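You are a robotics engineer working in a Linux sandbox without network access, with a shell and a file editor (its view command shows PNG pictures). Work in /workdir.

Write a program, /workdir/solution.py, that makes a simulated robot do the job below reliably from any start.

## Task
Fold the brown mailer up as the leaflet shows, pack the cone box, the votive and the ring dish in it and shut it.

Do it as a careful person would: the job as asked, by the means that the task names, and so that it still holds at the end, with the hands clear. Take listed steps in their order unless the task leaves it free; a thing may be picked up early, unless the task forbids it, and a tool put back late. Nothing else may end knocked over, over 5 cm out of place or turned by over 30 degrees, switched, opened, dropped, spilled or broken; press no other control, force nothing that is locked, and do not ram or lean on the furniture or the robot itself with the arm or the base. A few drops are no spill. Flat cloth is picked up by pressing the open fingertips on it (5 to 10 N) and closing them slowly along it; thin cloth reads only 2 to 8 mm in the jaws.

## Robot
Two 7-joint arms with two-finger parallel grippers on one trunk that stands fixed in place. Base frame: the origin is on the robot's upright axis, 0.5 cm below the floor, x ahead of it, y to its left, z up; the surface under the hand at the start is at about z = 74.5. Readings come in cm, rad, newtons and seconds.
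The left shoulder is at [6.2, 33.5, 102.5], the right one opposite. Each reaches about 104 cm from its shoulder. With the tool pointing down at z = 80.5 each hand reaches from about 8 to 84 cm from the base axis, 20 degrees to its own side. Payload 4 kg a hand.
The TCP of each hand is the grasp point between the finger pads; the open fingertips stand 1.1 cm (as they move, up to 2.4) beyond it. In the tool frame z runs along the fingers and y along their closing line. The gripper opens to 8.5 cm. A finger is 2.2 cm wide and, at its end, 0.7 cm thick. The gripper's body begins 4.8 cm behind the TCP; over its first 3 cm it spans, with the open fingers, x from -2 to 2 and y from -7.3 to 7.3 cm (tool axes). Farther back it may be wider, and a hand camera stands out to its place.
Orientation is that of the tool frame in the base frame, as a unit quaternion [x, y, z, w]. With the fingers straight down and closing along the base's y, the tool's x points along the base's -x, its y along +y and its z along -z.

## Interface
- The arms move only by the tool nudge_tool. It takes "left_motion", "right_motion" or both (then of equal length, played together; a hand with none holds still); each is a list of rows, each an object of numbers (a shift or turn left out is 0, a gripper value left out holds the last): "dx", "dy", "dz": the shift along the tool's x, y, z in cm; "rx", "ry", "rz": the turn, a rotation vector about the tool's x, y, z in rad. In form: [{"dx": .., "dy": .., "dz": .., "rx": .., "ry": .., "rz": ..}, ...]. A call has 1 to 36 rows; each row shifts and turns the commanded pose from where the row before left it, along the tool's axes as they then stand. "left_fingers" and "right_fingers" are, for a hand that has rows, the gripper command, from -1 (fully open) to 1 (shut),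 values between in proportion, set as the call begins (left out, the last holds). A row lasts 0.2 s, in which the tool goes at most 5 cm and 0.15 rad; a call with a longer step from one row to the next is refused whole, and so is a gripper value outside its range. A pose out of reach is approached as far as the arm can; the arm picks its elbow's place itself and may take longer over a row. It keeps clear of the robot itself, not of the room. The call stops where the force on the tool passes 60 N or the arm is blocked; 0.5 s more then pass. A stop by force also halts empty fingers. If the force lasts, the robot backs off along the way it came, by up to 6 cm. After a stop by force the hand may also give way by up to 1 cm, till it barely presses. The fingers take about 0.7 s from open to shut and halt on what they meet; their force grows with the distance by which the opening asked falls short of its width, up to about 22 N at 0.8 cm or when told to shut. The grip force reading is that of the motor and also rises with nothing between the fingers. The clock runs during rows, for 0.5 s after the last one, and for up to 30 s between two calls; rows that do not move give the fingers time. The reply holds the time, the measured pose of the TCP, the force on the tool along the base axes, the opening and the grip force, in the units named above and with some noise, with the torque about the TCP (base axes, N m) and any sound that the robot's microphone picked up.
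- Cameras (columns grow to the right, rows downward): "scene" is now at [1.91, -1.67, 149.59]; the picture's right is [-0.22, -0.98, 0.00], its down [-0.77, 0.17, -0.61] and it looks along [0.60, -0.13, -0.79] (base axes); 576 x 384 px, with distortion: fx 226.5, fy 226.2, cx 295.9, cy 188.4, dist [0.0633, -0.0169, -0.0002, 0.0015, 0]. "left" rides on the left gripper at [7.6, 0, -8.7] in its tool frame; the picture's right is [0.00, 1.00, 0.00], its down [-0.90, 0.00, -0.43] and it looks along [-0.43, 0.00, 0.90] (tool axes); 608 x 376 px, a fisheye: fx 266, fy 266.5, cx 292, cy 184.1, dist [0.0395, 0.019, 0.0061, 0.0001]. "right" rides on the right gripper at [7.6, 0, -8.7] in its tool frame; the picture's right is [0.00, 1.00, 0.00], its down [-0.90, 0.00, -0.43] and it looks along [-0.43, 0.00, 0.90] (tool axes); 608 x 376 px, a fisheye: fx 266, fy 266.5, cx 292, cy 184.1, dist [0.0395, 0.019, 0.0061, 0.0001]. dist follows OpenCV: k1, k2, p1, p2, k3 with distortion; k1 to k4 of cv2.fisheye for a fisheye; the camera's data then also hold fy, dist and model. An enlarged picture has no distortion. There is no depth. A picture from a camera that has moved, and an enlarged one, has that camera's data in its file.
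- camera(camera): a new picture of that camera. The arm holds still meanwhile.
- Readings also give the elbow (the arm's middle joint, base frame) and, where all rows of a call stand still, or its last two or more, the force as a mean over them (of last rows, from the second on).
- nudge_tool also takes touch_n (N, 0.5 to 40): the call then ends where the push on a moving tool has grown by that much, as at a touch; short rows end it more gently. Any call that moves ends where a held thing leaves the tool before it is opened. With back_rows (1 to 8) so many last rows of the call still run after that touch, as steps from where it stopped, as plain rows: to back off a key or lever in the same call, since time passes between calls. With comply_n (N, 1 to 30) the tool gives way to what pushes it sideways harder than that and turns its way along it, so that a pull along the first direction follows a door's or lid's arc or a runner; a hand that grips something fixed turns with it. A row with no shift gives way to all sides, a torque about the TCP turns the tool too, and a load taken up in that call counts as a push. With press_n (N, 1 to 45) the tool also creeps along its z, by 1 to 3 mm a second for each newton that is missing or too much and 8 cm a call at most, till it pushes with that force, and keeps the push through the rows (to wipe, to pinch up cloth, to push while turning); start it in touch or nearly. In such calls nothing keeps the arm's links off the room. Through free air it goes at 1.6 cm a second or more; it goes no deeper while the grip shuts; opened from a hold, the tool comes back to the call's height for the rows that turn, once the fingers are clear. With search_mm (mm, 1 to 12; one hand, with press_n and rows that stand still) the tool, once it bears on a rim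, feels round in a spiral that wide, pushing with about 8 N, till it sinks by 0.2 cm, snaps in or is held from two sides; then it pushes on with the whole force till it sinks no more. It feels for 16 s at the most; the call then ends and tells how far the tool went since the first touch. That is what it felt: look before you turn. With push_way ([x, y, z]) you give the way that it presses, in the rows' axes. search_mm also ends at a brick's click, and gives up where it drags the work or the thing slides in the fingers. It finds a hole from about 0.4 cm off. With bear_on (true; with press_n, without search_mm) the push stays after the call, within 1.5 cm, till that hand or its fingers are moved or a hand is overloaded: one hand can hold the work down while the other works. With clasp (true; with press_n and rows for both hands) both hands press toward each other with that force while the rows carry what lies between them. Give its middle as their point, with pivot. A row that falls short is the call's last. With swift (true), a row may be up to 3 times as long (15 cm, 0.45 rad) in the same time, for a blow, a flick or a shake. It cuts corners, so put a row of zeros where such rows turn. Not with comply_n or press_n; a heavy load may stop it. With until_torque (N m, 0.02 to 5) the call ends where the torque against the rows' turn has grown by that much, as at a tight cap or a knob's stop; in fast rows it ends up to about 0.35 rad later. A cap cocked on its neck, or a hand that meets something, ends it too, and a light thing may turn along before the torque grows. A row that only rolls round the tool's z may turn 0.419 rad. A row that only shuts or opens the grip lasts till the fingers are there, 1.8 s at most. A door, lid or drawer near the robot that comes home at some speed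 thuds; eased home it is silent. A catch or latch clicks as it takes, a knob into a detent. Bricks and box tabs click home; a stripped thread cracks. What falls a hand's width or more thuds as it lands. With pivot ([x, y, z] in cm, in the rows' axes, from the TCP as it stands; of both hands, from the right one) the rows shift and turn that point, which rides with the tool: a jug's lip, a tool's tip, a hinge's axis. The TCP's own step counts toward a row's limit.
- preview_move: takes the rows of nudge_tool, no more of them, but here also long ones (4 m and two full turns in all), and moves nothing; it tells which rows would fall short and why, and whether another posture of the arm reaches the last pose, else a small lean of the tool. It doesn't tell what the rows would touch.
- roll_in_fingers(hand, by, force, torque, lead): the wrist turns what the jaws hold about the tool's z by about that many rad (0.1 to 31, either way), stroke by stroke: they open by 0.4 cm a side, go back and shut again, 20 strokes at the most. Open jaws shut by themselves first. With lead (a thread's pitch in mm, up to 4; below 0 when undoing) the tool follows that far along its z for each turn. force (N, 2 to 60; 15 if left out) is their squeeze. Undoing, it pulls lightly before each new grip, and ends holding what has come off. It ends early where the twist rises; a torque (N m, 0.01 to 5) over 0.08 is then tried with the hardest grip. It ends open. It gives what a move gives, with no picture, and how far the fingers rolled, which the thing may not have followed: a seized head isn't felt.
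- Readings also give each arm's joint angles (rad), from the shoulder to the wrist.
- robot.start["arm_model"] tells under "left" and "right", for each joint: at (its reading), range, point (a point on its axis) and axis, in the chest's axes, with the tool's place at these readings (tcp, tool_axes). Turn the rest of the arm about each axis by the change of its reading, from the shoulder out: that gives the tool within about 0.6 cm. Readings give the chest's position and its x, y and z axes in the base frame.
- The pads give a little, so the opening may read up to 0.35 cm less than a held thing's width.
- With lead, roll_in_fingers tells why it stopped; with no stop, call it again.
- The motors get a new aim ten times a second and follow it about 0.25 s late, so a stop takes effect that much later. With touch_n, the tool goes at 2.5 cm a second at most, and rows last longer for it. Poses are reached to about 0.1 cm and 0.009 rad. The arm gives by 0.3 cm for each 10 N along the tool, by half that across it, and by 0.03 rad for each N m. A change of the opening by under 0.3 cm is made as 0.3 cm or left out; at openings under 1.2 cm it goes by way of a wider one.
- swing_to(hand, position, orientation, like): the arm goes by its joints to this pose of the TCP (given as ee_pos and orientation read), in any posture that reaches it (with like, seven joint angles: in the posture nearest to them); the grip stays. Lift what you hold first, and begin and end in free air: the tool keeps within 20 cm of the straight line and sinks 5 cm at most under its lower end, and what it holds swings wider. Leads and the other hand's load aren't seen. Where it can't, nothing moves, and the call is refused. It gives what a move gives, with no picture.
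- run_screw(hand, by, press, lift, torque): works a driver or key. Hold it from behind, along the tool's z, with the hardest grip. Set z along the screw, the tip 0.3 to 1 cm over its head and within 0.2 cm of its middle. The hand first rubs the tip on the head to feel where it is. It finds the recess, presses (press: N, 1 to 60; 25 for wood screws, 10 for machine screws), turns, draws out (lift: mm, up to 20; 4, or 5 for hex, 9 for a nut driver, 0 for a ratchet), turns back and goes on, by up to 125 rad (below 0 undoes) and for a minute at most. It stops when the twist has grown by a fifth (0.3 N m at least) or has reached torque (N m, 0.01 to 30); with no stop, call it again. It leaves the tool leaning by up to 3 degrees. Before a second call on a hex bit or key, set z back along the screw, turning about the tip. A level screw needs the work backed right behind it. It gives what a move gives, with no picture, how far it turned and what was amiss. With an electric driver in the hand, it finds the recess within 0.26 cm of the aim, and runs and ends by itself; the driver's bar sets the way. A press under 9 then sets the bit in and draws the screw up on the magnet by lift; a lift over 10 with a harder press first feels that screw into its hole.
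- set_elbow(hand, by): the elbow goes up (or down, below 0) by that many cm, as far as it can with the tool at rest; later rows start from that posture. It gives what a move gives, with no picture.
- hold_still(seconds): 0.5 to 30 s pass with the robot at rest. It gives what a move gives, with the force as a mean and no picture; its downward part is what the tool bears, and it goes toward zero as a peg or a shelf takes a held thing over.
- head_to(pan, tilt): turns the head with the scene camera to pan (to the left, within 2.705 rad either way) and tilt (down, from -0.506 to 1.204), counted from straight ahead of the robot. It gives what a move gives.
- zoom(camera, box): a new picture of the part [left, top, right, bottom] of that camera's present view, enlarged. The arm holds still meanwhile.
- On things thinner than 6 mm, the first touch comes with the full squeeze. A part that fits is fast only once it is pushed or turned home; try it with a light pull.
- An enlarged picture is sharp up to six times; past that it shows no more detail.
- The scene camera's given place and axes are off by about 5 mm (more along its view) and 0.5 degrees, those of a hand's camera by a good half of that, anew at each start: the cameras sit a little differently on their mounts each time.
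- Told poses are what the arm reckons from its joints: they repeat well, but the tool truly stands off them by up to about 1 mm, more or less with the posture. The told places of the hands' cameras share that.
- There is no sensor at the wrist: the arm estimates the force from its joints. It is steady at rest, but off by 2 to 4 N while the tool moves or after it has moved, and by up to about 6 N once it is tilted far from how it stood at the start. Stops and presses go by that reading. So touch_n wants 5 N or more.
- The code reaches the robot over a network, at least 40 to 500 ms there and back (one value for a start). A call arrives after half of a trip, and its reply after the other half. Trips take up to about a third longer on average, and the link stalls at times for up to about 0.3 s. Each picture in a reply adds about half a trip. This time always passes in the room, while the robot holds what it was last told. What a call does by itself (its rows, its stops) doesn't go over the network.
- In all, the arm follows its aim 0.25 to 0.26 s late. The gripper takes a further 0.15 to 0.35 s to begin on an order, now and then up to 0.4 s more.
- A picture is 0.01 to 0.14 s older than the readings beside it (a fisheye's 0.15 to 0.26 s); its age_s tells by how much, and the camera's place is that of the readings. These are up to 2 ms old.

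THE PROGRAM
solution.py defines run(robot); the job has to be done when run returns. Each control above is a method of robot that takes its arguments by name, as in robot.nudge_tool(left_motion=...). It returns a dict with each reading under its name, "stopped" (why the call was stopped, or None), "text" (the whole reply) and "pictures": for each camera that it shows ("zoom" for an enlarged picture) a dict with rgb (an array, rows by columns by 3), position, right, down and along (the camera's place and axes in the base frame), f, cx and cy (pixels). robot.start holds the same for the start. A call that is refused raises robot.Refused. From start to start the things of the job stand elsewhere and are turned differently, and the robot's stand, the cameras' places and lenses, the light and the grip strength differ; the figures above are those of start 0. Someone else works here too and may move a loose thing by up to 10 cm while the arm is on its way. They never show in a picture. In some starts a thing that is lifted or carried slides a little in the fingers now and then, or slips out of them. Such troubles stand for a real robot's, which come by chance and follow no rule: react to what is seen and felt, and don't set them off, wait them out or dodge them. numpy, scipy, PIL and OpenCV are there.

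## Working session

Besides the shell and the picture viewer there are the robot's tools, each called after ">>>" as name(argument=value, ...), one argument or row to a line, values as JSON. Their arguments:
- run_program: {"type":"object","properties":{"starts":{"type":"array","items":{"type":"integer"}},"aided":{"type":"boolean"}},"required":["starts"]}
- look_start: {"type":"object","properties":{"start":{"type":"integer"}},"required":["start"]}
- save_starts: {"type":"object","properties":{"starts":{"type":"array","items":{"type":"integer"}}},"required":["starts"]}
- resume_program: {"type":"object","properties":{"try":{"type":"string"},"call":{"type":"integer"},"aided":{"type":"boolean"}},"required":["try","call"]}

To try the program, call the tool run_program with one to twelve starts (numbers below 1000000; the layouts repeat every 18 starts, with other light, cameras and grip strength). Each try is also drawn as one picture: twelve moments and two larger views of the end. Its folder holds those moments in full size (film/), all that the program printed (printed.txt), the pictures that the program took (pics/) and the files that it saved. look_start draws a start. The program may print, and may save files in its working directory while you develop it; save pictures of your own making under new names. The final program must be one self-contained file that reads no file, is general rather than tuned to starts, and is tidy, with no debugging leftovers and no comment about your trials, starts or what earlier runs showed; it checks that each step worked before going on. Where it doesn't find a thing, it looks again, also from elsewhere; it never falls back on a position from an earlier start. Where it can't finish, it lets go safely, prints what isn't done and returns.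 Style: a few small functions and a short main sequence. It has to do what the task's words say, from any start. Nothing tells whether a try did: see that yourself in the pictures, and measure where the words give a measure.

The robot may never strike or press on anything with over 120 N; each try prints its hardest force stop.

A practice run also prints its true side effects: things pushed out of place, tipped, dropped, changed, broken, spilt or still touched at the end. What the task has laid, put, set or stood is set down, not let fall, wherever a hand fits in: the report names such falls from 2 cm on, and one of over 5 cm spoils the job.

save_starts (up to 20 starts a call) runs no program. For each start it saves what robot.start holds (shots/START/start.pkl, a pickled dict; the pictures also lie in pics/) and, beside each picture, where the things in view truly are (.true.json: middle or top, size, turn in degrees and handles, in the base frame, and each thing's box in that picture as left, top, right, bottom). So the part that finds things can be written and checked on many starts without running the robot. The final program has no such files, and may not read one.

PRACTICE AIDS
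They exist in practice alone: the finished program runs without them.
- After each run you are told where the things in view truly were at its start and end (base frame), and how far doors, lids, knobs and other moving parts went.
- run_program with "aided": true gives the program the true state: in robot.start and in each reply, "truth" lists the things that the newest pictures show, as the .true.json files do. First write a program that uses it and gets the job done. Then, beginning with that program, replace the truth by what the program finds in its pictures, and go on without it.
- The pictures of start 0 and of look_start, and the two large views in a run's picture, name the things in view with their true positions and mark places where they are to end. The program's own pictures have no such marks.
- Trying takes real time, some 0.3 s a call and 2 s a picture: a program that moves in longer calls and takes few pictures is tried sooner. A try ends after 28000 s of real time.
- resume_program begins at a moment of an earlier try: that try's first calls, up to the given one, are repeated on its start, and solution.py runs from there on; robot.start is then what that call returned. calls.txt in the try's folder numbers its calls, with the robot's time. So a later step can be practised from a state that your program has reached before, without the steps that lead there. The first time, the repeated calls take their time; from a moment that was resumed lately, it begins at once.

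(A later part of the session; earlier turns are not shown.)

```bash
cd /workdir && cat dev/fold.py
```

```text
# ---------------------------------------------------------------- folding

CREASE_TIME = 5.0
HINGE_Z, WALL_U, WALL_V, EAR_V, HEIGHT, EAR = 0.15, 6.15, 9.58, 9.25, 6.11, 5.55


def outward(hand, **lean):
    """Fingers closing along u, the camera on the hand's own side."""
    return tool(180 + 90 * SIDE[hand], **lean)


def hold_down(rig, hand):
    """Pins the flat blank to the table with both fingertips."""
    rig.reach(hand, 8, tips_at((7.5, 1.5 * SIDE[hand], 1.4), outward(hand, v=20 * SIDE[hand]), 8))
    if not rig.touch(hand, -1.5 * Z):
        raise Trouble("the blank was not felt")
    rig.bear(hand, 40)


def hold_wall(rig, hand, u, v, axes, top=(0, 0, 0)):
    """Holds the mailer by an upright panel, whose top may stand off its foot, and presses it on the table."""
    way = [tips_at(point, axes, 0.3) for point in (vec(u, v, 5) + top, (u, v, 2.8), (u, v, 1.3))]
    rig.reach(hand, 3.5, *way)
    rig.move(hand, way[1])
    rig.grip(hand, 1.3)
    rig.move(hand, way[2])
    rig.touch(hand, -1.5 * Z)
    rig.grip(hand, 0)
    rig.bear(hand, 30)


def let_go(rig, hand, gap=None):
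    if rig.holder and rig.holder[0] == hand:
        rig.ride(None)
    rig.move(hand, rig.pose(hand))
    if gap:
        rig.grip(hand, gap)
    rig.rise(hand)


def on_flap(hinge, out, degrees, radius):
    """A point on the back of a flap that is raised by this angle."""
    a = np.radians(degrees)
    return hinge + radius * (np.cos(a) * out + np.sin(a) * Z) + HINGE_Z * (np.sin(a) * out - np.cos(a) * Z)


def pry(rig, hand, hinge, out, length, axes, newtons, then):
    """Lifts a flat flap by its edge with the side of the shut fingers, so that it stays partly up."""
    def finger(degrees, off, up=0.0):
        return tips_at(on_flap(hinge, out, degrees, length) + off * out + up * Z, axes, 0, -out)

    rig.reach(hand, 0, finger(0, 0.9, 0.7), *then[::4])
    idle = rig.force(hand)
    rig.touch(hand, -1.3 * Z)
    table, bite = rig.tip(hand)[2], 0.15
    rig.move(hand, finger(0, 0.7, table + 0.06), finger(0, -bite, table + 0.06), step=0.15)
    length = (rig.tip(hand, -out) - hinge) @ out
    rig.move(hand, finger(0, 0.15, table + 0.06), finger(0, 0.1, table - 0.12), finger(0, -bite, table - 0.08), step=0.1)
    for _ in range(8):
        missing = newtons - (rig.force(hand) - idle) @ out
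        log('  edge %.2f z %.2f bite %.2f missing %.1f' % ((rig.tip(hand, -out) - hinge) @ out - length, rig.tip(hand)[2] - table, bite, missing))
        if missing < 1.5:
            break
        bite += min(0.5, missing / 20)
        rig.move(hand, finger(0, -bite, table - 0.05), step=0.1)
    rig.move(hand, *[finger(a, -bite - 0.35 * min(1, a / 15), table) for a in 52 * np.linspace(0.1, 1, 20) ** 2])
    rig.wait(1.5)
    rig.move(hand, finger(42, 1.3), finger(20, 1.2))


def behind(hinge, out, length, axes, degrees):
    """The shut fingers pushing on the back of a flap that is raised by this angle."""
    if degrees < 90:
        point = on_flap(hinge, out, degrees, length - 0.25) - np.interp(degrees, [50, 90], [1.5, 1.0]) * Z
    else:
        point = on_flap(hinge, out, degrees, length - 1.2)
    return tips_at(point, axes, 0, -out)


def crease(rig, hand, way, out):
    """Follows a flap round, holds it there till the crease has set, and lets it back."""
    rig.move(hand, shifted(way[0], 1.4 * out), *way)
    rig.wait(CREASE_TIME)
    back = way[:len(way) // 3:-2]
    rig.move(hand, *back, shifted(back[-1], 1.5 * out))
    rig.rise(hand)


def fold_front_wall(rig, hand):
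    side, axes = SIDE[hand], tool(180)
    way = [behind(vec(-WALL_U, 6.5 * side, HINGE_Z), -X, HEIGHT, axes, a) for a in range(20, 143, 4)]
    pry(rig, hand, vec(-WALL_U, 2.1 * side, HINGE_Z), -X, HEIGHT, axes, 18, way)
    crease(rig, hand, way, -X)


def fold_front_ear(rig, hand):
    """Sweeps an ear of the standing front wall round into the box, creases it and sets the wall up again."""
    side = SIDE[hand]

    def finger(degrees):
        a = np.radians(degrees)
        axes = tool(180, -15 * np.cos(a), 15 * side * max(0, np.sin(a)))
        return tips_at((-6.5 + 4.7 * np.sin(a), side * (EAR_V + 4.7 * np.cos(a)), 2), axes)

    way = [finger(a) for a in range(-60, 136, 5)]
    rig.reach(hand, 0, *way[::3])
    rig.move(hand, *way)
    rig.wait(CREASE_TIME)
    rig.move(hand, *way[:20:-2])
    rig.rise(hand)
    rig.move(hand, *[tips_at((u, 6 * side, z), tool(180), 0, X) for u, z in ((-9.5, 10), (-9.5, 5), (-6.3, 5))])
    rig.shift(hand, -2.5 * X, step=0.15)


def fold_back_ear(rig, hand):
    out, axes = SIDE[hand] * Y, outward(hand)
    hinge = vec(8.8, 0, HINGE_Z) + EAR_V * out
    way = [behind(hinge, out, EAR, axes, a) for a in range(20, 157, 4)]
    pry(rig, hand, hinge, out, EAR, axes, 6, way)
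    crease(rig, hand, way, out)


def crease_side(rig, hand):
    """Pries a side's inner wall off the table and creases the outer wall, which then stands half up."""
    out, axes = SIDE[hand] * Y, tool(270)
    hinge = vec(-0.5, 0, HINGE_Z) + WALL_V * out
    way = [behind(hinge, out, np.interp(a, [70, 100], [12.57, 11.7]), axes, a) for a in range(10, 103, 4)]
    pry(rig, hand, hinge + 6.3 * out, out, 6.27, axes, 10, way)
    crease(rig, hand, way, out)


def raise_back_wall(rig, hand):
    """Takes the back wall by the corner of its ear and stands it up."""
    def grasp(degrees):
        point = vec(WALL_U, SIDE[hand] * EAR_V, HINGE_Z) + turn(Y, -degrees) @ vec(3.8, 0, 5.0)
        axes = tool(0, u=15 - degrees / 4.5)
        return tips_at(point + 0.6 * axes[:, 2], axes)

    way = [grasp(a) for a in range(0, 89, 2)]
    rig.reach(hand, 3, *way[::11])
    rig.grip(hand, 0)
    rig.move(hand, *way)
    rig.touch(hand, vec(-0.8, 0, -1.2), 8)
    rig.shift(hand, vec(0.4, 0, 0.5))
    rig.travel = 27


def roll_side(rig, hand):
    """Stands a side's outer wall up, rolls its inner wall over the ears and presses its tabs home with the palm."""
    side = SIDE[hand]

    def finger(u, v, z, gap, lean):
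        return tips_at((u, side * v, z), tool(0, u=-lean), gap, side * Y)

    over = [finger(0, v, z, 5.8, 15) for v, z in ((19, 8.4), (11, 8.0), (8, 7.8), (6.2, 7.4), (5.7, 6.5), (5.7, 5.5))]
    closing = (0, 5.4, 5.2, 4.8, 15), (0, 5.4, 3.6, 4.1, 15), (1, 6.4, 2.6, 3.2, 20), (3.5, 7.4, 2.2, 2.2, 36), (3.5, 8.2, 1.8, 1.4, 36)
    pinch = finger(3.5, 8.55, 1.5, 1.4, 36)
    rig.reach(hand, 5.8, *over, finger(*closing[1]), pinch)
    rig.move(hand, *over, step=0.7)
    for u, v, z, gap, lean in closing:
        rig.move(hand, finger(u, v, z, gap, lean), step=0.7)
        rig.grip(hand, gap)
    rig.move(hand, pinch, step=0.3)
    rig.grip(hand, 0.65)
    heard = ""
    for _ in range(14):
        rig.shift(hand, -0.3 * Z, step=0.2)
        heard += rig.state["text"]
        if rig.force(hand)[2] > (42 if "click" in heard else 50):
            break
    if "click" not in heard:
        raise Trouble(f"the {hand} side's tabs did not click home")
    rig.grip(hand, 0)
    rig.wait(3)
    rig.bear(hand, 30)


LID_HINGE, LID = vec(6.2, 0, 6.26), 12.1
FLAP_HINGE = vec(6.45, 0, 18.15)


def fold_flap(rig, hand):
    """Turns the tuck flap over by its side edge, then squeezes it against the lid."""
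    def grasp(degrees, v=5.9):
        R = turn(Y, -degrees)
        return tips_at(FLAP_HINGE + R @ vec(0, v, 3.8), R @ tool(270, v=80))

    rig.reach(hand, 4, tips_at((6, 14, 27), outward(hand, v=30)), grasp(0, 12), grasp(0), grasp(60), grasp(120), grasp(70, 12))
    rig.move(hand, grasp(0, 12), grasp(0))
    rig.grip(hand, 0)
    for b in (0, 40, 80): rig.move(hand, *[grasp(a) for a in range(b + 5, b + 41, 5)])
    rig.wait(3)
    rig.move(hand, *[grasp(a) for a in range(110, 69, -10)])
    rig.grip(hand, 3)
    rig.move(hand, grasp(70, 12), tips_at((4, 12, 27), outward(hand, v=25)))

    def finger(ahead, up, gap):
        return tips_at(FLAP_HINGE + (-ahead, 3, up), outward(hand, v=25), gap, X)

    rig.reach(hand, 6, finger(4.2, 3, 6), finger(0, -4, 0))
    for ahead, up, gap in ((4.2, -2.2, 6), (3.8, -2.6, 4.5), (3, -3.6, 4.5), (2.2, -3.8, 3), (1.2, -4.1, 1.6), (0.3, -4.2, 0)):
        rig.move(hand, finger(ahead, up, gap), step=0.7)
        rig.grip(hand, gap)
    rig.wait(CREASE_TIME)
    rig.move(hand, finger(3.5, -4, 6), finger(4.2, -2, 6), finger(4.2, 2, 6), step=0.5, **{hand + "_fingers": -0.4})
    rig.travel = 21.5


def fold_wing(rig, hand):
    """Sweeps a wing of the standing lid round until it lies against the lid."""
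    side = SIDE[hand]

    def finger(degrees):
        u, v = np.interp(degrees, [60, 110, 175], [12, -5, -30]), np.interp(degrees, [60, 140], [14, 26])
        point = vec(6.3, 8.5 * side, 8.6) + turn(Z, side * degrees) @ vec(1.25, 2.6 * side, 0)
        return tips_at(point, tool(180 + side * min(degrees, 115), u, side * v))

    way = [finger(a) for a in range(-30, 176, 5)]
    rig.reach(hand, 0, shifted(way[0], 1.5 * X), *way[::5], finger(60))
    for b in range(0, len(way), 7): rig.move(hand, *way[b:b + 7])
    rig.wait(CREASE_TIME)
    rig.move(hand, *way[:18:-2])
    rig.rise(hand)


def shut_lid(rig, hand):
    """Tips the lid forward by its ridge, then presses it down with one finger while the other steers the flap in."""
    axes = outward(hand, v=8 * SIDE[hand])

    def straddle(degrees, gap):
        return tips_at(LID_HINGE + turn(Y, -degrees) @ vec(HINGE_Z, 0, 5.5), axes, gap, -X)

    ridge = [tips_at(LID_HINGE + turn(Y, -a) @ vec(0.1, 0, 11.2), axes, 1.6) for a in range(0, 61, 2)]
    rig.reach(hand, 1.6, shifted(ridge[0], 2 * Z), straddle(30, 7), straddle(90, 8.5))
    rig.move(hand, *ridge, step=0.5)
    rig.wait(CREASE_TIME)
    rig.grip(hand, 7)
    rig.move(hand, shifted(straddle(32, 7), 2 * Z))
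    for degrees, gap in ((32, 7), (40, 7), (50, 6.5), (60, 6.5), (66, 6.5), (72, 6.5), (75, 7.2), (78, 7.9), (81, 8.5), (90, 8.5)):
        rig.move(hand, straddle(degrees, gap), step=0.4)
        rig.grip(hand, gap)
```

```bash
cd /workdir && cat dev/see.py
```

```text
# ---------------------------------------------------------------- seeing

CAMERAS = "left", "right", "scene"
CARD, TEAL, PURPLE, YELLOW = (0.35, -0.15), (-0.35, 0.12), (0.29, 0.36), (0.38, -0.54)


def mirrored(*half):
    return np.array([(u, -v) for u, v in half] + list(half[::-1]))


def regular(corners, radius):
    angles = np.arange(corners) * 2 * np.pi / corners
    return radius * np.c_[np.cos(angles), np.sin(angles)]


Shape = namedtuple("Shape", "name outline height tint symmetry")
BLANK = Shape("flat mailer", mirrored(
    (-12.3, 1), (-12.3, 9.2), (-12, 12.4), (-10.6, 14.85), (-6.4, 14.85), (-6.4, 15.7), (-5.97, 15.7), (-5.68, 22.2),
    (5.68, 22.2), (5.97, 15.7), (6.4, 15.7), (6.4, 14.85), (10.6, 14.85), (12, 12.4), (12.35, 8.5), (13.2, 10.3),
    (14.8, 11.9), (17.6, 13.6), (21.75, 13.6), (23.65, 8.5), (24.3, 7.95), (28.6, 7.95), (29.8, 6.8)), 0.3, CARD, 360)
BOX = Shape("mailer", mirrored((-6.35, 9.73), (6.35, 9.73)), 6.4, CARD, 180)
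CONE_BOX = Shape("cone box", mirrored((-2, 3.5), (2, 3.5)), 2.0, TEAL, 180)
VOTIVE = Shape("votive", regular(24, 2.7), 2.2, PURPLE, 15)
RING_DISH = Shape("ring dish", regular(6, 3.1), 1.8, YELLOW, 60)


class View:
    """A picture as tints (log red and blue over green, less the table's), and its camera with a corrected mount."""

    def __init__(self, camera, picture, mount):
        self.camera, self.picture, self.mount = camera, picture, mount
        logs = np.log(cv2.GaussianBlur(np.float32(picture["rgb"]), (0, 0), 0.9) + 4)
        tints = logs[..., [0, 2]] - logs[..., [1]]
        green = tints[(tints[..., 0] < -0.04) & (tints[..., 1] < 0)]
        self.tints = tints - np.median(green if len(green) else tints[0], 0)

    def place(self):
        axes = np.array([self.picture[key] for key in ("right", "down", "along")]).T
        return self.picture["position"] + axes @ self.mount[:3], axes @ Rotation.from_rotvec(self.mount[3:]).as_matrix()

    def pixels(self, points):
        lens, (position, axes) = self.picture, self.place()
        seen = (points - position) @ axes
        flat = seen[..., :2] / np.maximum(seen[..., 2:], 1e-3)
        radius, k = np.linalg.norm(flat, axis=-1, keepdims=True) + 1e-9, np.r_[lens.get("dist", ()), np.zeros(4)]
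        if lens.get("model") == "fisheye":
            flat = flat * np.arctan(radius) / radius * np.polyval([*k[3::-1], 1], np.arctan(radius) ** 2)
        else:
            flat = flat * np.polyval([*k[1::-1], 1], np.minimum(radius, 1.6) ** 2)
        return flat * (lens["f"], lens.get("fy", lens["f"])) + (lens["cx"], lens["cy"])

    def shows(self, points, tint):
        """Per point: near 1 where the picture has this tint, near -1 where it shows the table, else 0."""
        where = np.moveaxis(self.pixels(points), -1, 0)[::-1]
        red, blue = (ndimage.map_coordinates(self.tints[..., i], where, order=1, cval=9) for i in (0, 1))
        size = np.hypot(*tint)
        along, off = (red * tint[0] + blue * tint[1]) / size, (red * tint[1] - blue * tint[0]) / size
        return np.clip(4 * along / size - 2, -1, 1) * ((np.abs(off) < 0.11) & (along > -0.14) & (along < 2.5 * size))


def placed(outline, pose):
    return pose[0] + np.c_[outline, np.zeros(len(outline))] @ pose[1].T


def search(views, shape, table):
    """The rough pose of a thing anywhere on the table, and how well it matches there."""
    cell = min(1.0, np.ptp(shape.outline) / 14)
    x, y = np.mgrid[-20:130:cell, -100:100:cell]
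    top = np.clip(sum(view.shows(np.dstack([x, y, 0 * x + table + shape.height / 2]), shape.tint) for view in views), -1, 1)
    half, found = int(np.linalg.norm(shape.outline, axis=1).max() / cell) + 6, []
    for yaw in range(-shape.symmetry // 2, shape.symmetry // 2, 3):
        corners = placed(shape.outline / cell, (half, turn(Z, yaw)))[:, 1::-1]
        inside = cv2.fillPoly(np.zeros((2 * half + 1,) * 2, np.float32), [np.int32(corners.round())], 1)
        around = cv2.dilate(inside, np.ones((11, 11))) - cv2.dilate(inside, np.ones((3, 3)))
        match = cv2.filter2D(np.float32(top), -1, inside / inside.sum() - around / around.sum()) / 2
        found.append((match.max(), x.flat[match.argmax()], y.flat[match.argmax()], yaw))
    score, x, y, yaw = max(found)
    return (vec(x, y, table), turn(Z, yaw)), score


def edges(view, shape, pose, span):
    """Points of a thing's outline that the view shows against the table, the way that they are off, and how far."""
    corners = placed(shape.outline, pose)
    sides = [(a, b - a, int(np.linalg.norm(b - a) / 0.4)) for a, b in zip(corners, np.roll(corners, -1, 0))]
    points = np.array([a + (i + 0.5) / count * side for a, side, count in sides for i in range(count)])
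    along = np.array([side / np.linalg.norm(side) for _, side, count in sides for _ in range(count)])
    out, eye = np.cross(along, Z), view.place()[0]
    points[np.sum((points - eye) * out, 1) > 0, 2] += shape.height
    steps = np.arange(-span - 0.5, span + 0.5, 0.04)
    profiles = view.shows(points[:, None] + steps[:, None] * out[:, None], shape.tint)
    contrast = ndimage.correlate1d(profiles, np.sign(np.arange(12, -13, -1)) / 24, mode="constant")
    normals = np.cross(points - eye, along)
    normals /= np.linalg.norm(normals, axis=1, keepdims=True)
    clear = contrast.max(1) > 0.6
    return points[clear], normals[clear], (steps[contrast.argmax(1)] * np.sum(normals * out, 1))[clear]


class Eyes:
    """The three cameras."""

    def __init__(self, rig):
        self.rig, self.mounts = rig, np.zeros((3, 6))
        self.first = [self.view(camera, rig.robot.start["pictures"][camera]) for camera in CAMERAS]

    def view(self, camera, picture):
        return View(camera, picture, self.mounts[CAMERAS.index(camera)])

    def look(self, camera):
        """A new view; the scene camera's is enlarged about the mailer."""
        if camera != "scene":
            return self.view(camera, self.rig.robot.camera(camera=camera)["pictures"][camera])
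        corners = self.first[2].pixels(placed(1.15 * BLANK.outline, (self.rig.origin, self.rig.axes)))
        box = np.clip([corners.min(0), corners.max(0)], 0, self.first[2].tints.shape[1::-1])
        return self.view(camera, self.rig.robot.zoom(camera=camera, box=np.int32(box).ravel().tolist())["pictures"]["zoom"])

    def fit(self, views, shape, pose, height=0.0, mounts=0.0):
        """Refines a pose by the outline, on request also its height and the cameras' mounts; counts the points that agree."""
        doubt = np.r_[10, 10, height, 1, mounts * np.kron([1, 1, 2], [0.25] * 3 + [0.004] * 3)]
        for span in (2, 1.2, 0.6, 0.6):
            lines, offs = [], []
            for view in views:
                (points, normals, off), (eye, axes) = edges(view, shape, pose, span), view.place()
                by_mount = np.kron(np.array(CAMERAS) == view.camera, np.c_[normals @ axes, np.cross(points - eye, normals) @ axes])
                lines += [np.c_[normals, np.cross(points - pose[0], normals)[:, 2], -by_mount] * doubt]
                offs += [off]
            lines, offs, step = np.vstack(lines), np.concatenate(offs), np.zeros(len(doubt))
            for scale in np.geomspace(span, 0.12, 6):
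                weighted = lines.T / (1 + ((offs - lines @ step) / scale) ** 2)
                step = np.linalg.solve(weighted @ lines + 0.3 * np.eye(len(doubt)), weighted @ offs)
            change = step * doubt
            pose = pose[0] + change[:3], turn(Z, np.degrees(change[3])) @ pose[1]
            self.mounts += change[4:].reshape(3, 6)
        return pose, np.sum(np.abs(offs - lines @ step) < 0.15)


def find_wall(views, table):
    """The room's wall as normal and offset: it runs along the table's right edge."""
    x, y = np.mgrid[10:110:0.5, -90:20:0.5]
    points = np.dstack([x, y, 0 * x + table])
    green = ndimage.binary_opening(np.min([view.shows(points, CARD) for view in views], 0) < -0.9, iterations=3)
    found = []
    for yaw in range(-45, 46):
        distance = points[green] @ turn(Z, yaw)[:, 1]
        found.append((np.sum(np.exp((distance.min() - distance) / 1.5)), yaw, distance.min()))
    _, yaw, offset = max(found)
    return turn(Z, yaw)[:, 1], offset
```

```bash
cd /workdir && cat dev/spy.py dev/dry.py dev/hand.py dev/b dev/l dev/k dev/m.py; ls dev tmp | head -150
```

```text
ARM_MODEL={'left': {'at': [0.35064, 0.42167, -0.35605, 1.3467, 0.14504, 1.39871, 2.43945], 'range': [[-3.05433, 3.05433], [-2.19911, 2.19911], [-3.05433, 3.05433], [0.03491, 2.53073], [-3.05433, 3.05433], [-2.04204, 2.04204], [-3.05433, 3.05433]], 'point': [[6.0, 33.0, -12.84], [6.18, 33.5, 0.0], [14.49, 31.15, 19.2], [22.18, 27.7, 38.48], [37.45, 13.93, 35.0], [45.41, 7.17, 33.19], [45.39, 7.15, 16.44]], 'axis': [[0.0, 0.0, -1.0], [0.3435, 0.9391, 0.0], [0.3844, -0.1406, 0.9124], [0.6207, 0.771, -0.1427], [0.7517, -0.6369, -0.1712], [0.6464, 0.763, -0.0003], [-0.0003, -0.0002, -1.0]], 'slides': [False, False, False, False, False, False, False], 'tcp': [45.39, 7.15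, 2.24], 'tool_axes': [[-1.0, 0.0007, 0.0003], [0.0007, 1.0, -0.0002], [-0.0003, -0.0002, -1.0]]}, 'right': {'at': [0.63862, 0.41801, 1.27444, 1.50325, -0.39811, 1.51599, -2.50961], 'range': [[-3.05433, 3.05433], [-2.19911, 2.19911], [-3.05433, 3.05433], [0.03491, 2.53073], [-3.05433, 3.05433], [-2.04204, 2.04204], [-3.05433, 3.05433]], 'point': [[6.0, -33.0, -12.84], [6.32, -33.43, 0.0], [13.56, -28.85, 19.23], [20.75, -23.28, 38.2], [37.86, -35.12, 36.77], [46.39, -41.37, 36.17], [46.37, -41.35, 19.43]], 'axis': [[0.0, 0.0, 1.0], [-0.5961, 0.8029, 0.0], [-0.326, -0.242, -0.9139], [0.5277, 0.7555, -0.3883], [-0.8046, 0.5911, 0.0567], [0.592, 0.8059, -0.0013], [0.0023, 0.0, 1.0]], 'slides': [False, False, False, False, False, False, False], 'tcp': [46.33, -41.35, 5.22], 'tool_axes': [[-1.0, 0.0016, 0.0023], [0.0016, 1.0, 0.0], [-0.0023, 0.0, -1.0]]}}
import sys, time, traceback, json
np.set_printoptions(precision=2, suppress=True, linewidth=200)
LOG = open('log.txt', 'w'); JL = open('joints.txt', 'w')
def log(*a): print(*a, file=LOG, flush=True)
def f1(v, n=1): return ','.join(f'{x:.{n}f}'.replace('-0.0','0.0') if n==1 else f'{x:.{n}f}' for x in v)
class Spy:
    def __init__(s, robot, n=0):
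        s._r = robot; s.start = dict(robot.start); s.start.setdefault('arm_model', ARM_MODEL); s.Refused = robot.Refused; s.n = n; s.rig = None
        s.T = {t['name']: t for t in s.start.get('truth') or []}; s.shown = {}; s.scene = s.start['pictures'].get('scene')
        if 'left_ee_pos' not in s.start: s.start.update(s.hold_still(seconds=0.5))
    def __getattr__(s, name):
        def call(**k):
            fr = [f for f in traceback.extract_stack() if f.name not in ('call','move','move_both','touch','shift','grip','bear','wait','swing','rise','reach','<lambda>')][-1]
            try: r = getattr(s._r, name)(**k)
            except s.Refused as e:
                log('REFUSED', name, fr.name, str(e)[:300]); raise
            s.n += 1
            now = {t['name']: t for t in r.get('truth') or []}; s.T.update(now)
            if 'left_ee_pos' in r and s.rig:
                g = s.rig; old = g.state; g.state = r
                hs = [h for h in SIDE if h + '_motion' in k or k.get('hand') == h] or list(SIDE)
                A = {''.join(w[0] for w in n[13:].split()): round(t['now']) for n, t in sorted(now.items()) if 'now' in t}
                m = now.get('brown mailer')
                if m: A['M'] = f1(np.round(g.axes.T @ (np.array(m['centre']) - g.origin) * 4) / 4) + f"y{round(m['yaw'] + 90 - np.degrees(np.arctan2(g.axes[1,0], g.axes[0,0])))}t{m['tilt']}"
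                ch = {a: b for a, b in A.items() if s.shown.get(a, 0) != b}; s.shown.update(A)
                tag = {'nudge_tool': 'T' if 'touch_n' in k else 'P' if 'press_n' in k else 'G' if any(h + '_fingers' in k for h in SIDE) else '', 'swing_to': 'S', 'hold_still': 'W'}.get(name, name)
                log(f"{s.n} {fr.name} {tag}", *[f"{h[0]}[{f1(g.tip(h))}]w{g.gap(h):.2f} F[{f1(g.force(h),0)}]" for h in hs], *[f'{a}={b}' for a, b in ch.items()])
                print(s.n, fr.name, tag, *[f"{h[0]} {f1(r[h+'_joint angles'],2)} e {f1(r[h+'_elbow'],0)}" for h in SIDE], file=JL, flush=True)
                g.state = old
                extra = [l for l in r['text'].split('\n') if not l.startswith(('time_s', 'left_', 'right_', 'chest', 'head', 'left joints', 'right joints', 'truth', 'stops so far', 'hardest press')) and 'changed by as much' not in l and 'mean' not in l]
                if extra: log('   !', ' | '.join(extra)[:220])
            return r
        return call
def true_frame(g):
    T = g.robot.T; m = T['brown mailer']; c = np.array(m['centre'], float); a = m['yaw'] + 90
    g.origin = vec(c[0], c[1], T['votive']['foot_top_z'][0] if not g.origin[2] else g.origin[2]); g.axes = turn(Z, a)
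def begin(robot, n=0):
    spy = Spy(robot, n); g = Rig(spy); spy.rig = g
    if spy.T: true_frame(g)
    return g
def shot(g, at=(0, 0, 3), half=20):
    s = g.robot
    if s.scene is None: s.scene = s.camera(camera='scene')['pictures']['scene']
    c = s.scene; d = g.origin + g.axes @ np.array(at, float) - c['position']; zc = d @ c['along']
    x, y, w = c['cx'] + c['f'] * (d @ c['right']) / zc, c['cy'] + c['f'] * (d @ c['down']) / zc, c['f'] * half / zc
    s.zoom(camera='scene', box=[int(x - w), int(y - w / 1.5), int(x + w), int(y + w / 1.5)])
def run(robot):
    g = begin(robot, N0)
    try: trial(g)
    except Exception: log(traceback.format_exc()[-700:])
"""kinematic stand-in for the robot"""
import pickle, json, glob, sys, time
src = ''.join(open(f'/workdir/dev/{n}.py').read() for n in ('core','see','fold','pack','main') if glob.glob(f'/workdir/dev/{n}.py'))
exec(compile(src,'src','exec'))
np.set_printoptions(precision=2, suppress=True, linewidth=200)
def log(*a): pass
def truth(n):
    T={}
    for f in glob.glob(f'/workdir/shots/{n}/pics/*.true.json'):
        d=json.load(open(f)); d=d if isinstance(d,list) else d.get('things',d)
        for t in d: T[t['name']]=t
    return T
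class Dry:
    class Refused(Exception): pass
    def __init__(s,n):
        s.start=pickle.load(open(f'/workdir/shots/{n}/start.pkl','rb')); s.st={k:v for k,v in s.start.items()}
        s.arms={h:Arm(s.start['arm_model'][h],vec(*s.start['chest position'])) for h in SIDE}; s.st['text']='click'; s.st['stopped']=None; s.rig=None; s.worst=99
    def put(s,h,p,R,q):
        s.st[h+'_ee_pos']=list(p); s.st[h+'_orientation']=list(Rotation.from_matrix(R).as_quat()); s.st[h+'_joint angles']=list(q)
    def nudge_tool(s,**k):
        s.st['stopped']=None
        for h in SIDE:
            if h+'_fingers' in k: s.st[h+'_gripper_width']=4.25*(1-k[h+'_fingers'])
            rs=k.get(h+'_motion',[])
            if 'touch_n' in k: rs=rs[:int(len(rs)*0.55)]; s.st['stopped']='force'
            for r in rs:
                p=vec(*s.st[h+'_ee_pos']); R=Rotation.from_quat(s.st[h+'_orientation']).as_matrix()
                d=[r.get(a,0) for a in ('dx','dy','dz','rx','ry','rz')]
                p=p+R@d[:3]; R=R@Rotation.from_rotvec(d[3:]).as_matrix()
                q,m=s.arms[h].solve((p,R),np.array([s.st[h+'_joint angles']]),3)
                s.put(h,p,R,q[0])
                s.worst=min(s.worst,s.rig.room(h,q)[0] if m[0]<0.02 else -20)
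        return dict(s.st)
    def swing_to(s,hand,position,orientation,like):
        s.st['stopped']=None; s.put(hand,position,Rotation.from_quat(orientation).as_matrix(),like); return dict(s.st)
    def hold_still(s,seconds): s.st['stopped']=None; return dict(s.st)
def parts(g,hand,joints):
    arm, other = g.arms[hand], OTHER[hand]
    balls, others = arm.balls(joints), g.arms[other].balls(g.joints(other))[0]
    x, y, z = balls.transpose(2, 0, 1)
    D=cdist(balls.reshape(-1, 3), others) - Arm.RADII
    gaps = dict(wall=balls @ g.wall[0] - g.wall[1], mast=np.hypot(x + 2, y) - 8, bar=np.maximum(x - 14, z - 90), other=D.min(1).reshape(x.shape) - 1)
    out={k:(round((v-Arm.RADII).min(),1),int((v-Arm.RADII).argmin())) for k,v in gaps.items()}
    out['other']+=(int(D[out['other'][1]].argmin()),)
    out['play']=round(25*arm.play(joints)[0],1); return {k:tuple(map(float,v)) if isinstance(v,tuple) else float(v) for k,v in out.items()}
def explain(g,hand,path):
    route,room=g.route(hand,path); print('room',room)
    arm=g.arms[hand]; q=route[-1:]
    for j in route: print(' swing',j,parts(g,hand,j[None]))
    for i,pose in enumerate(in_steps([[g.to_base(p) for p in path]],4.0)[0]):
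        q,m=arm.solve(pose,q,2)
        if i%3==0: print(' path',q[0],m.round(3),parts(g,hand,q))
def setup(n):
    r=Dry(n); g=Rig(r); r.rig=g; T=truth(n); m=T['brown mailer']
    g.origin=vec(*m['centre'][:2],T['votive']['foot_top_z'][0]); g.axes=turn(Z,m['yaw']+90); g.T=T
    return g
def explain_rows(g,hand,path):
    arm=g.arms[hand]; q=g.joints(hand)
    for i,pose in enumerate(in_steps([[g.to_base(p) for p in [g.pose(hand),*path]]],4.0)[0]):
        q,m=arm.solve(pose,q,2)
        if i%2==0: print(' rows',q[0],m.round(3),parts(g,hand,q))

_reach=Rig.reach
VERB=[0]
def reach(self,hand,gap,*path):
    try: _reach(self,hand,gap,*path)
    except Trouble:
        if VERB[0]: explain(self,hand,[self.above(path[0]),*path,self.above(path[-1])])
        raise
Rig.reach=reach
def from_run(g,run,call=None):
    L=open(f'/workdir/runs/{run}/joints.txt').read().strip().split('\n')
    w=(L[-1] if call is None else [l for l in L if l.startswith(f'{call} ')][0]).split()
    for h in SIDE:
        q=np.array([[float(x) for x in w[w.index(h[0])+1].split(',')]]); _,_,p,R=g.arms[h].shape(q); g.robot.put(h,p[0],R[0],q[0])
    g.state=dict(g.robot.st); g.aim={h:g.reading(h) for h in SIDE}
exec(open('/workdir/dev/core.py').read())
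def hand_points(gap=0):
    P=[]
    def box(x0,x1,y,s):
        for x in np.linspace(x0,x1,max(2,int((x1-x0)/0.5)+1)):
            for yy in np.linspace(-y,y,max(2,int(2*y/0.5)+1)): P.append((x,yy,-s))
    for s in np.arange(0,12.3,0.4):
        x=1.1 if s<3.6 else 1.4 if s<6 else 1.8
        box(-x,x,np.interp(s,[0,0.7,0.8,3.6,4,8.6,10,12.3],[0.7,0.7,1.3,1.3,2.5,6.3,6,4]),s)
    for s in np.arange(10.6,14.5,0.5): box(-5.5,0,2.3,s); box(6.3,9.7,1.7,s)
    for s in np.arange(12.3,22,0.5):
        for a in np.arange(0,6.28,0.15): P.append((3.7*np.cos(a),3.7*np.sin(a),-s))
    for s in np.arange(16.3,18.7,0.5): box(0,7.5,4.5,s)
    return np.array(P)
def panel(Q,o,e1,e2,l1,lo,hi):
    d=Q-o; a=d@e1; b=d@e2; n=d@np.cross(e1,e2)
    ac=np.clip(a,0,l1); l=lo(ac) if callable(lo) else lo; h=hi(ac) if callable(hi) else hi
    return np.sqrt((a-ac)**2+(b-np.clip(b,l,h))**2+n**2)-0.15
#!/bin/bash
# b trial [first call number]
cd /workdir; { cat dev/core.py dev/see.py dev/fold.py dev/pack.py dev/main.py dev/spy.py dev/$1.py 2>/dev/null; echo; echo "N0=${2:-0}"; } > solution.py; python3 -m py_compile solution.py
#!/bin/bash
# l [run[_start]]
if [ -z "$1" ]; then n=$(ls /workdir/runs | cut -d_ -f1 | sort -n | tail -1); else n=$(printf %03d $((10#$1))); fi
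for d in /workdir/runs/${n}_start${2:-*}; do echo $d; cat $d/log.txt; done
#!/bin/bash
/workdir/dev/l "$@" | grep -E '=|^ |Trouble|REF|Error|runs/' | grep -v -E '^ +(File|~|\^|try:|raise)' | cut -c1-210
#!/usr/bin/env python3
"""montage: m.py [run] [first:last] [cols] [scale]"""
import sys,glob,os
from PIL import Image,ImageDraw
a=sys.argv[1:]+['']*4
runs=sorted(glob.glob('/workdir/runs/*'),key=lambda s:int(os.path.basename(s).split('_')[0]))
d=runs[-1] if a[0] in ('','-') else [r for r in runs if int(os.path.basename(r).split('_')[0])==int(a[0])][0]
fs=[f for f in sorted(glob.glob(d+'/pics/*.png')) if not os.path.basename(f).startswith('000_')]
if a[1] not in ('','-'):
    if ':' in a[1]: fs=eval('fs[%s]'%a[1])
    else: fs=[fs[int(k)] for k in a[1].split(',')]
cols=int(a[2] or min(3,len(fs))); sc=float(a[3] or 1)
w,h=int(592*sc),int(384*sc)
W=Image.new('RGB',(w*cols,h*((len(fs)+cols-1)//cols)))
for k,f in enumerate(fs):
    im=Image.open(f).convert('RGB'); im=im.resize((int(im.width*sc),int(im.height*sc)),Image.LANCZOS)
    ImageDraw.Draw(im).text((3,3),os.path.basename(f)[:-4],fill=(255,255,0)); W.paste(im,(w*(k%cols),h*(k//cols)))
W.save('/workdir/tmp/a.png'); print(d,len(fs))
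dev:
b
core.py
cv.py
dry.py
e1.py
e2.py
e3.py
e4.py
e5.py
e6.py
e7.py
fold.py
hand.py
k
l
lib0.py
m.py
see.py
spy.py
t1.py
t2.py
t3.py
t4.py
t5.py
top.py

tmp:
a.png
c1.py
core_old.py
d1.py
d2.py
fold_old.py
g1.py
lay.py
q.py
scenes_a.png
scenes_b.png
v1.py
w1.py
```

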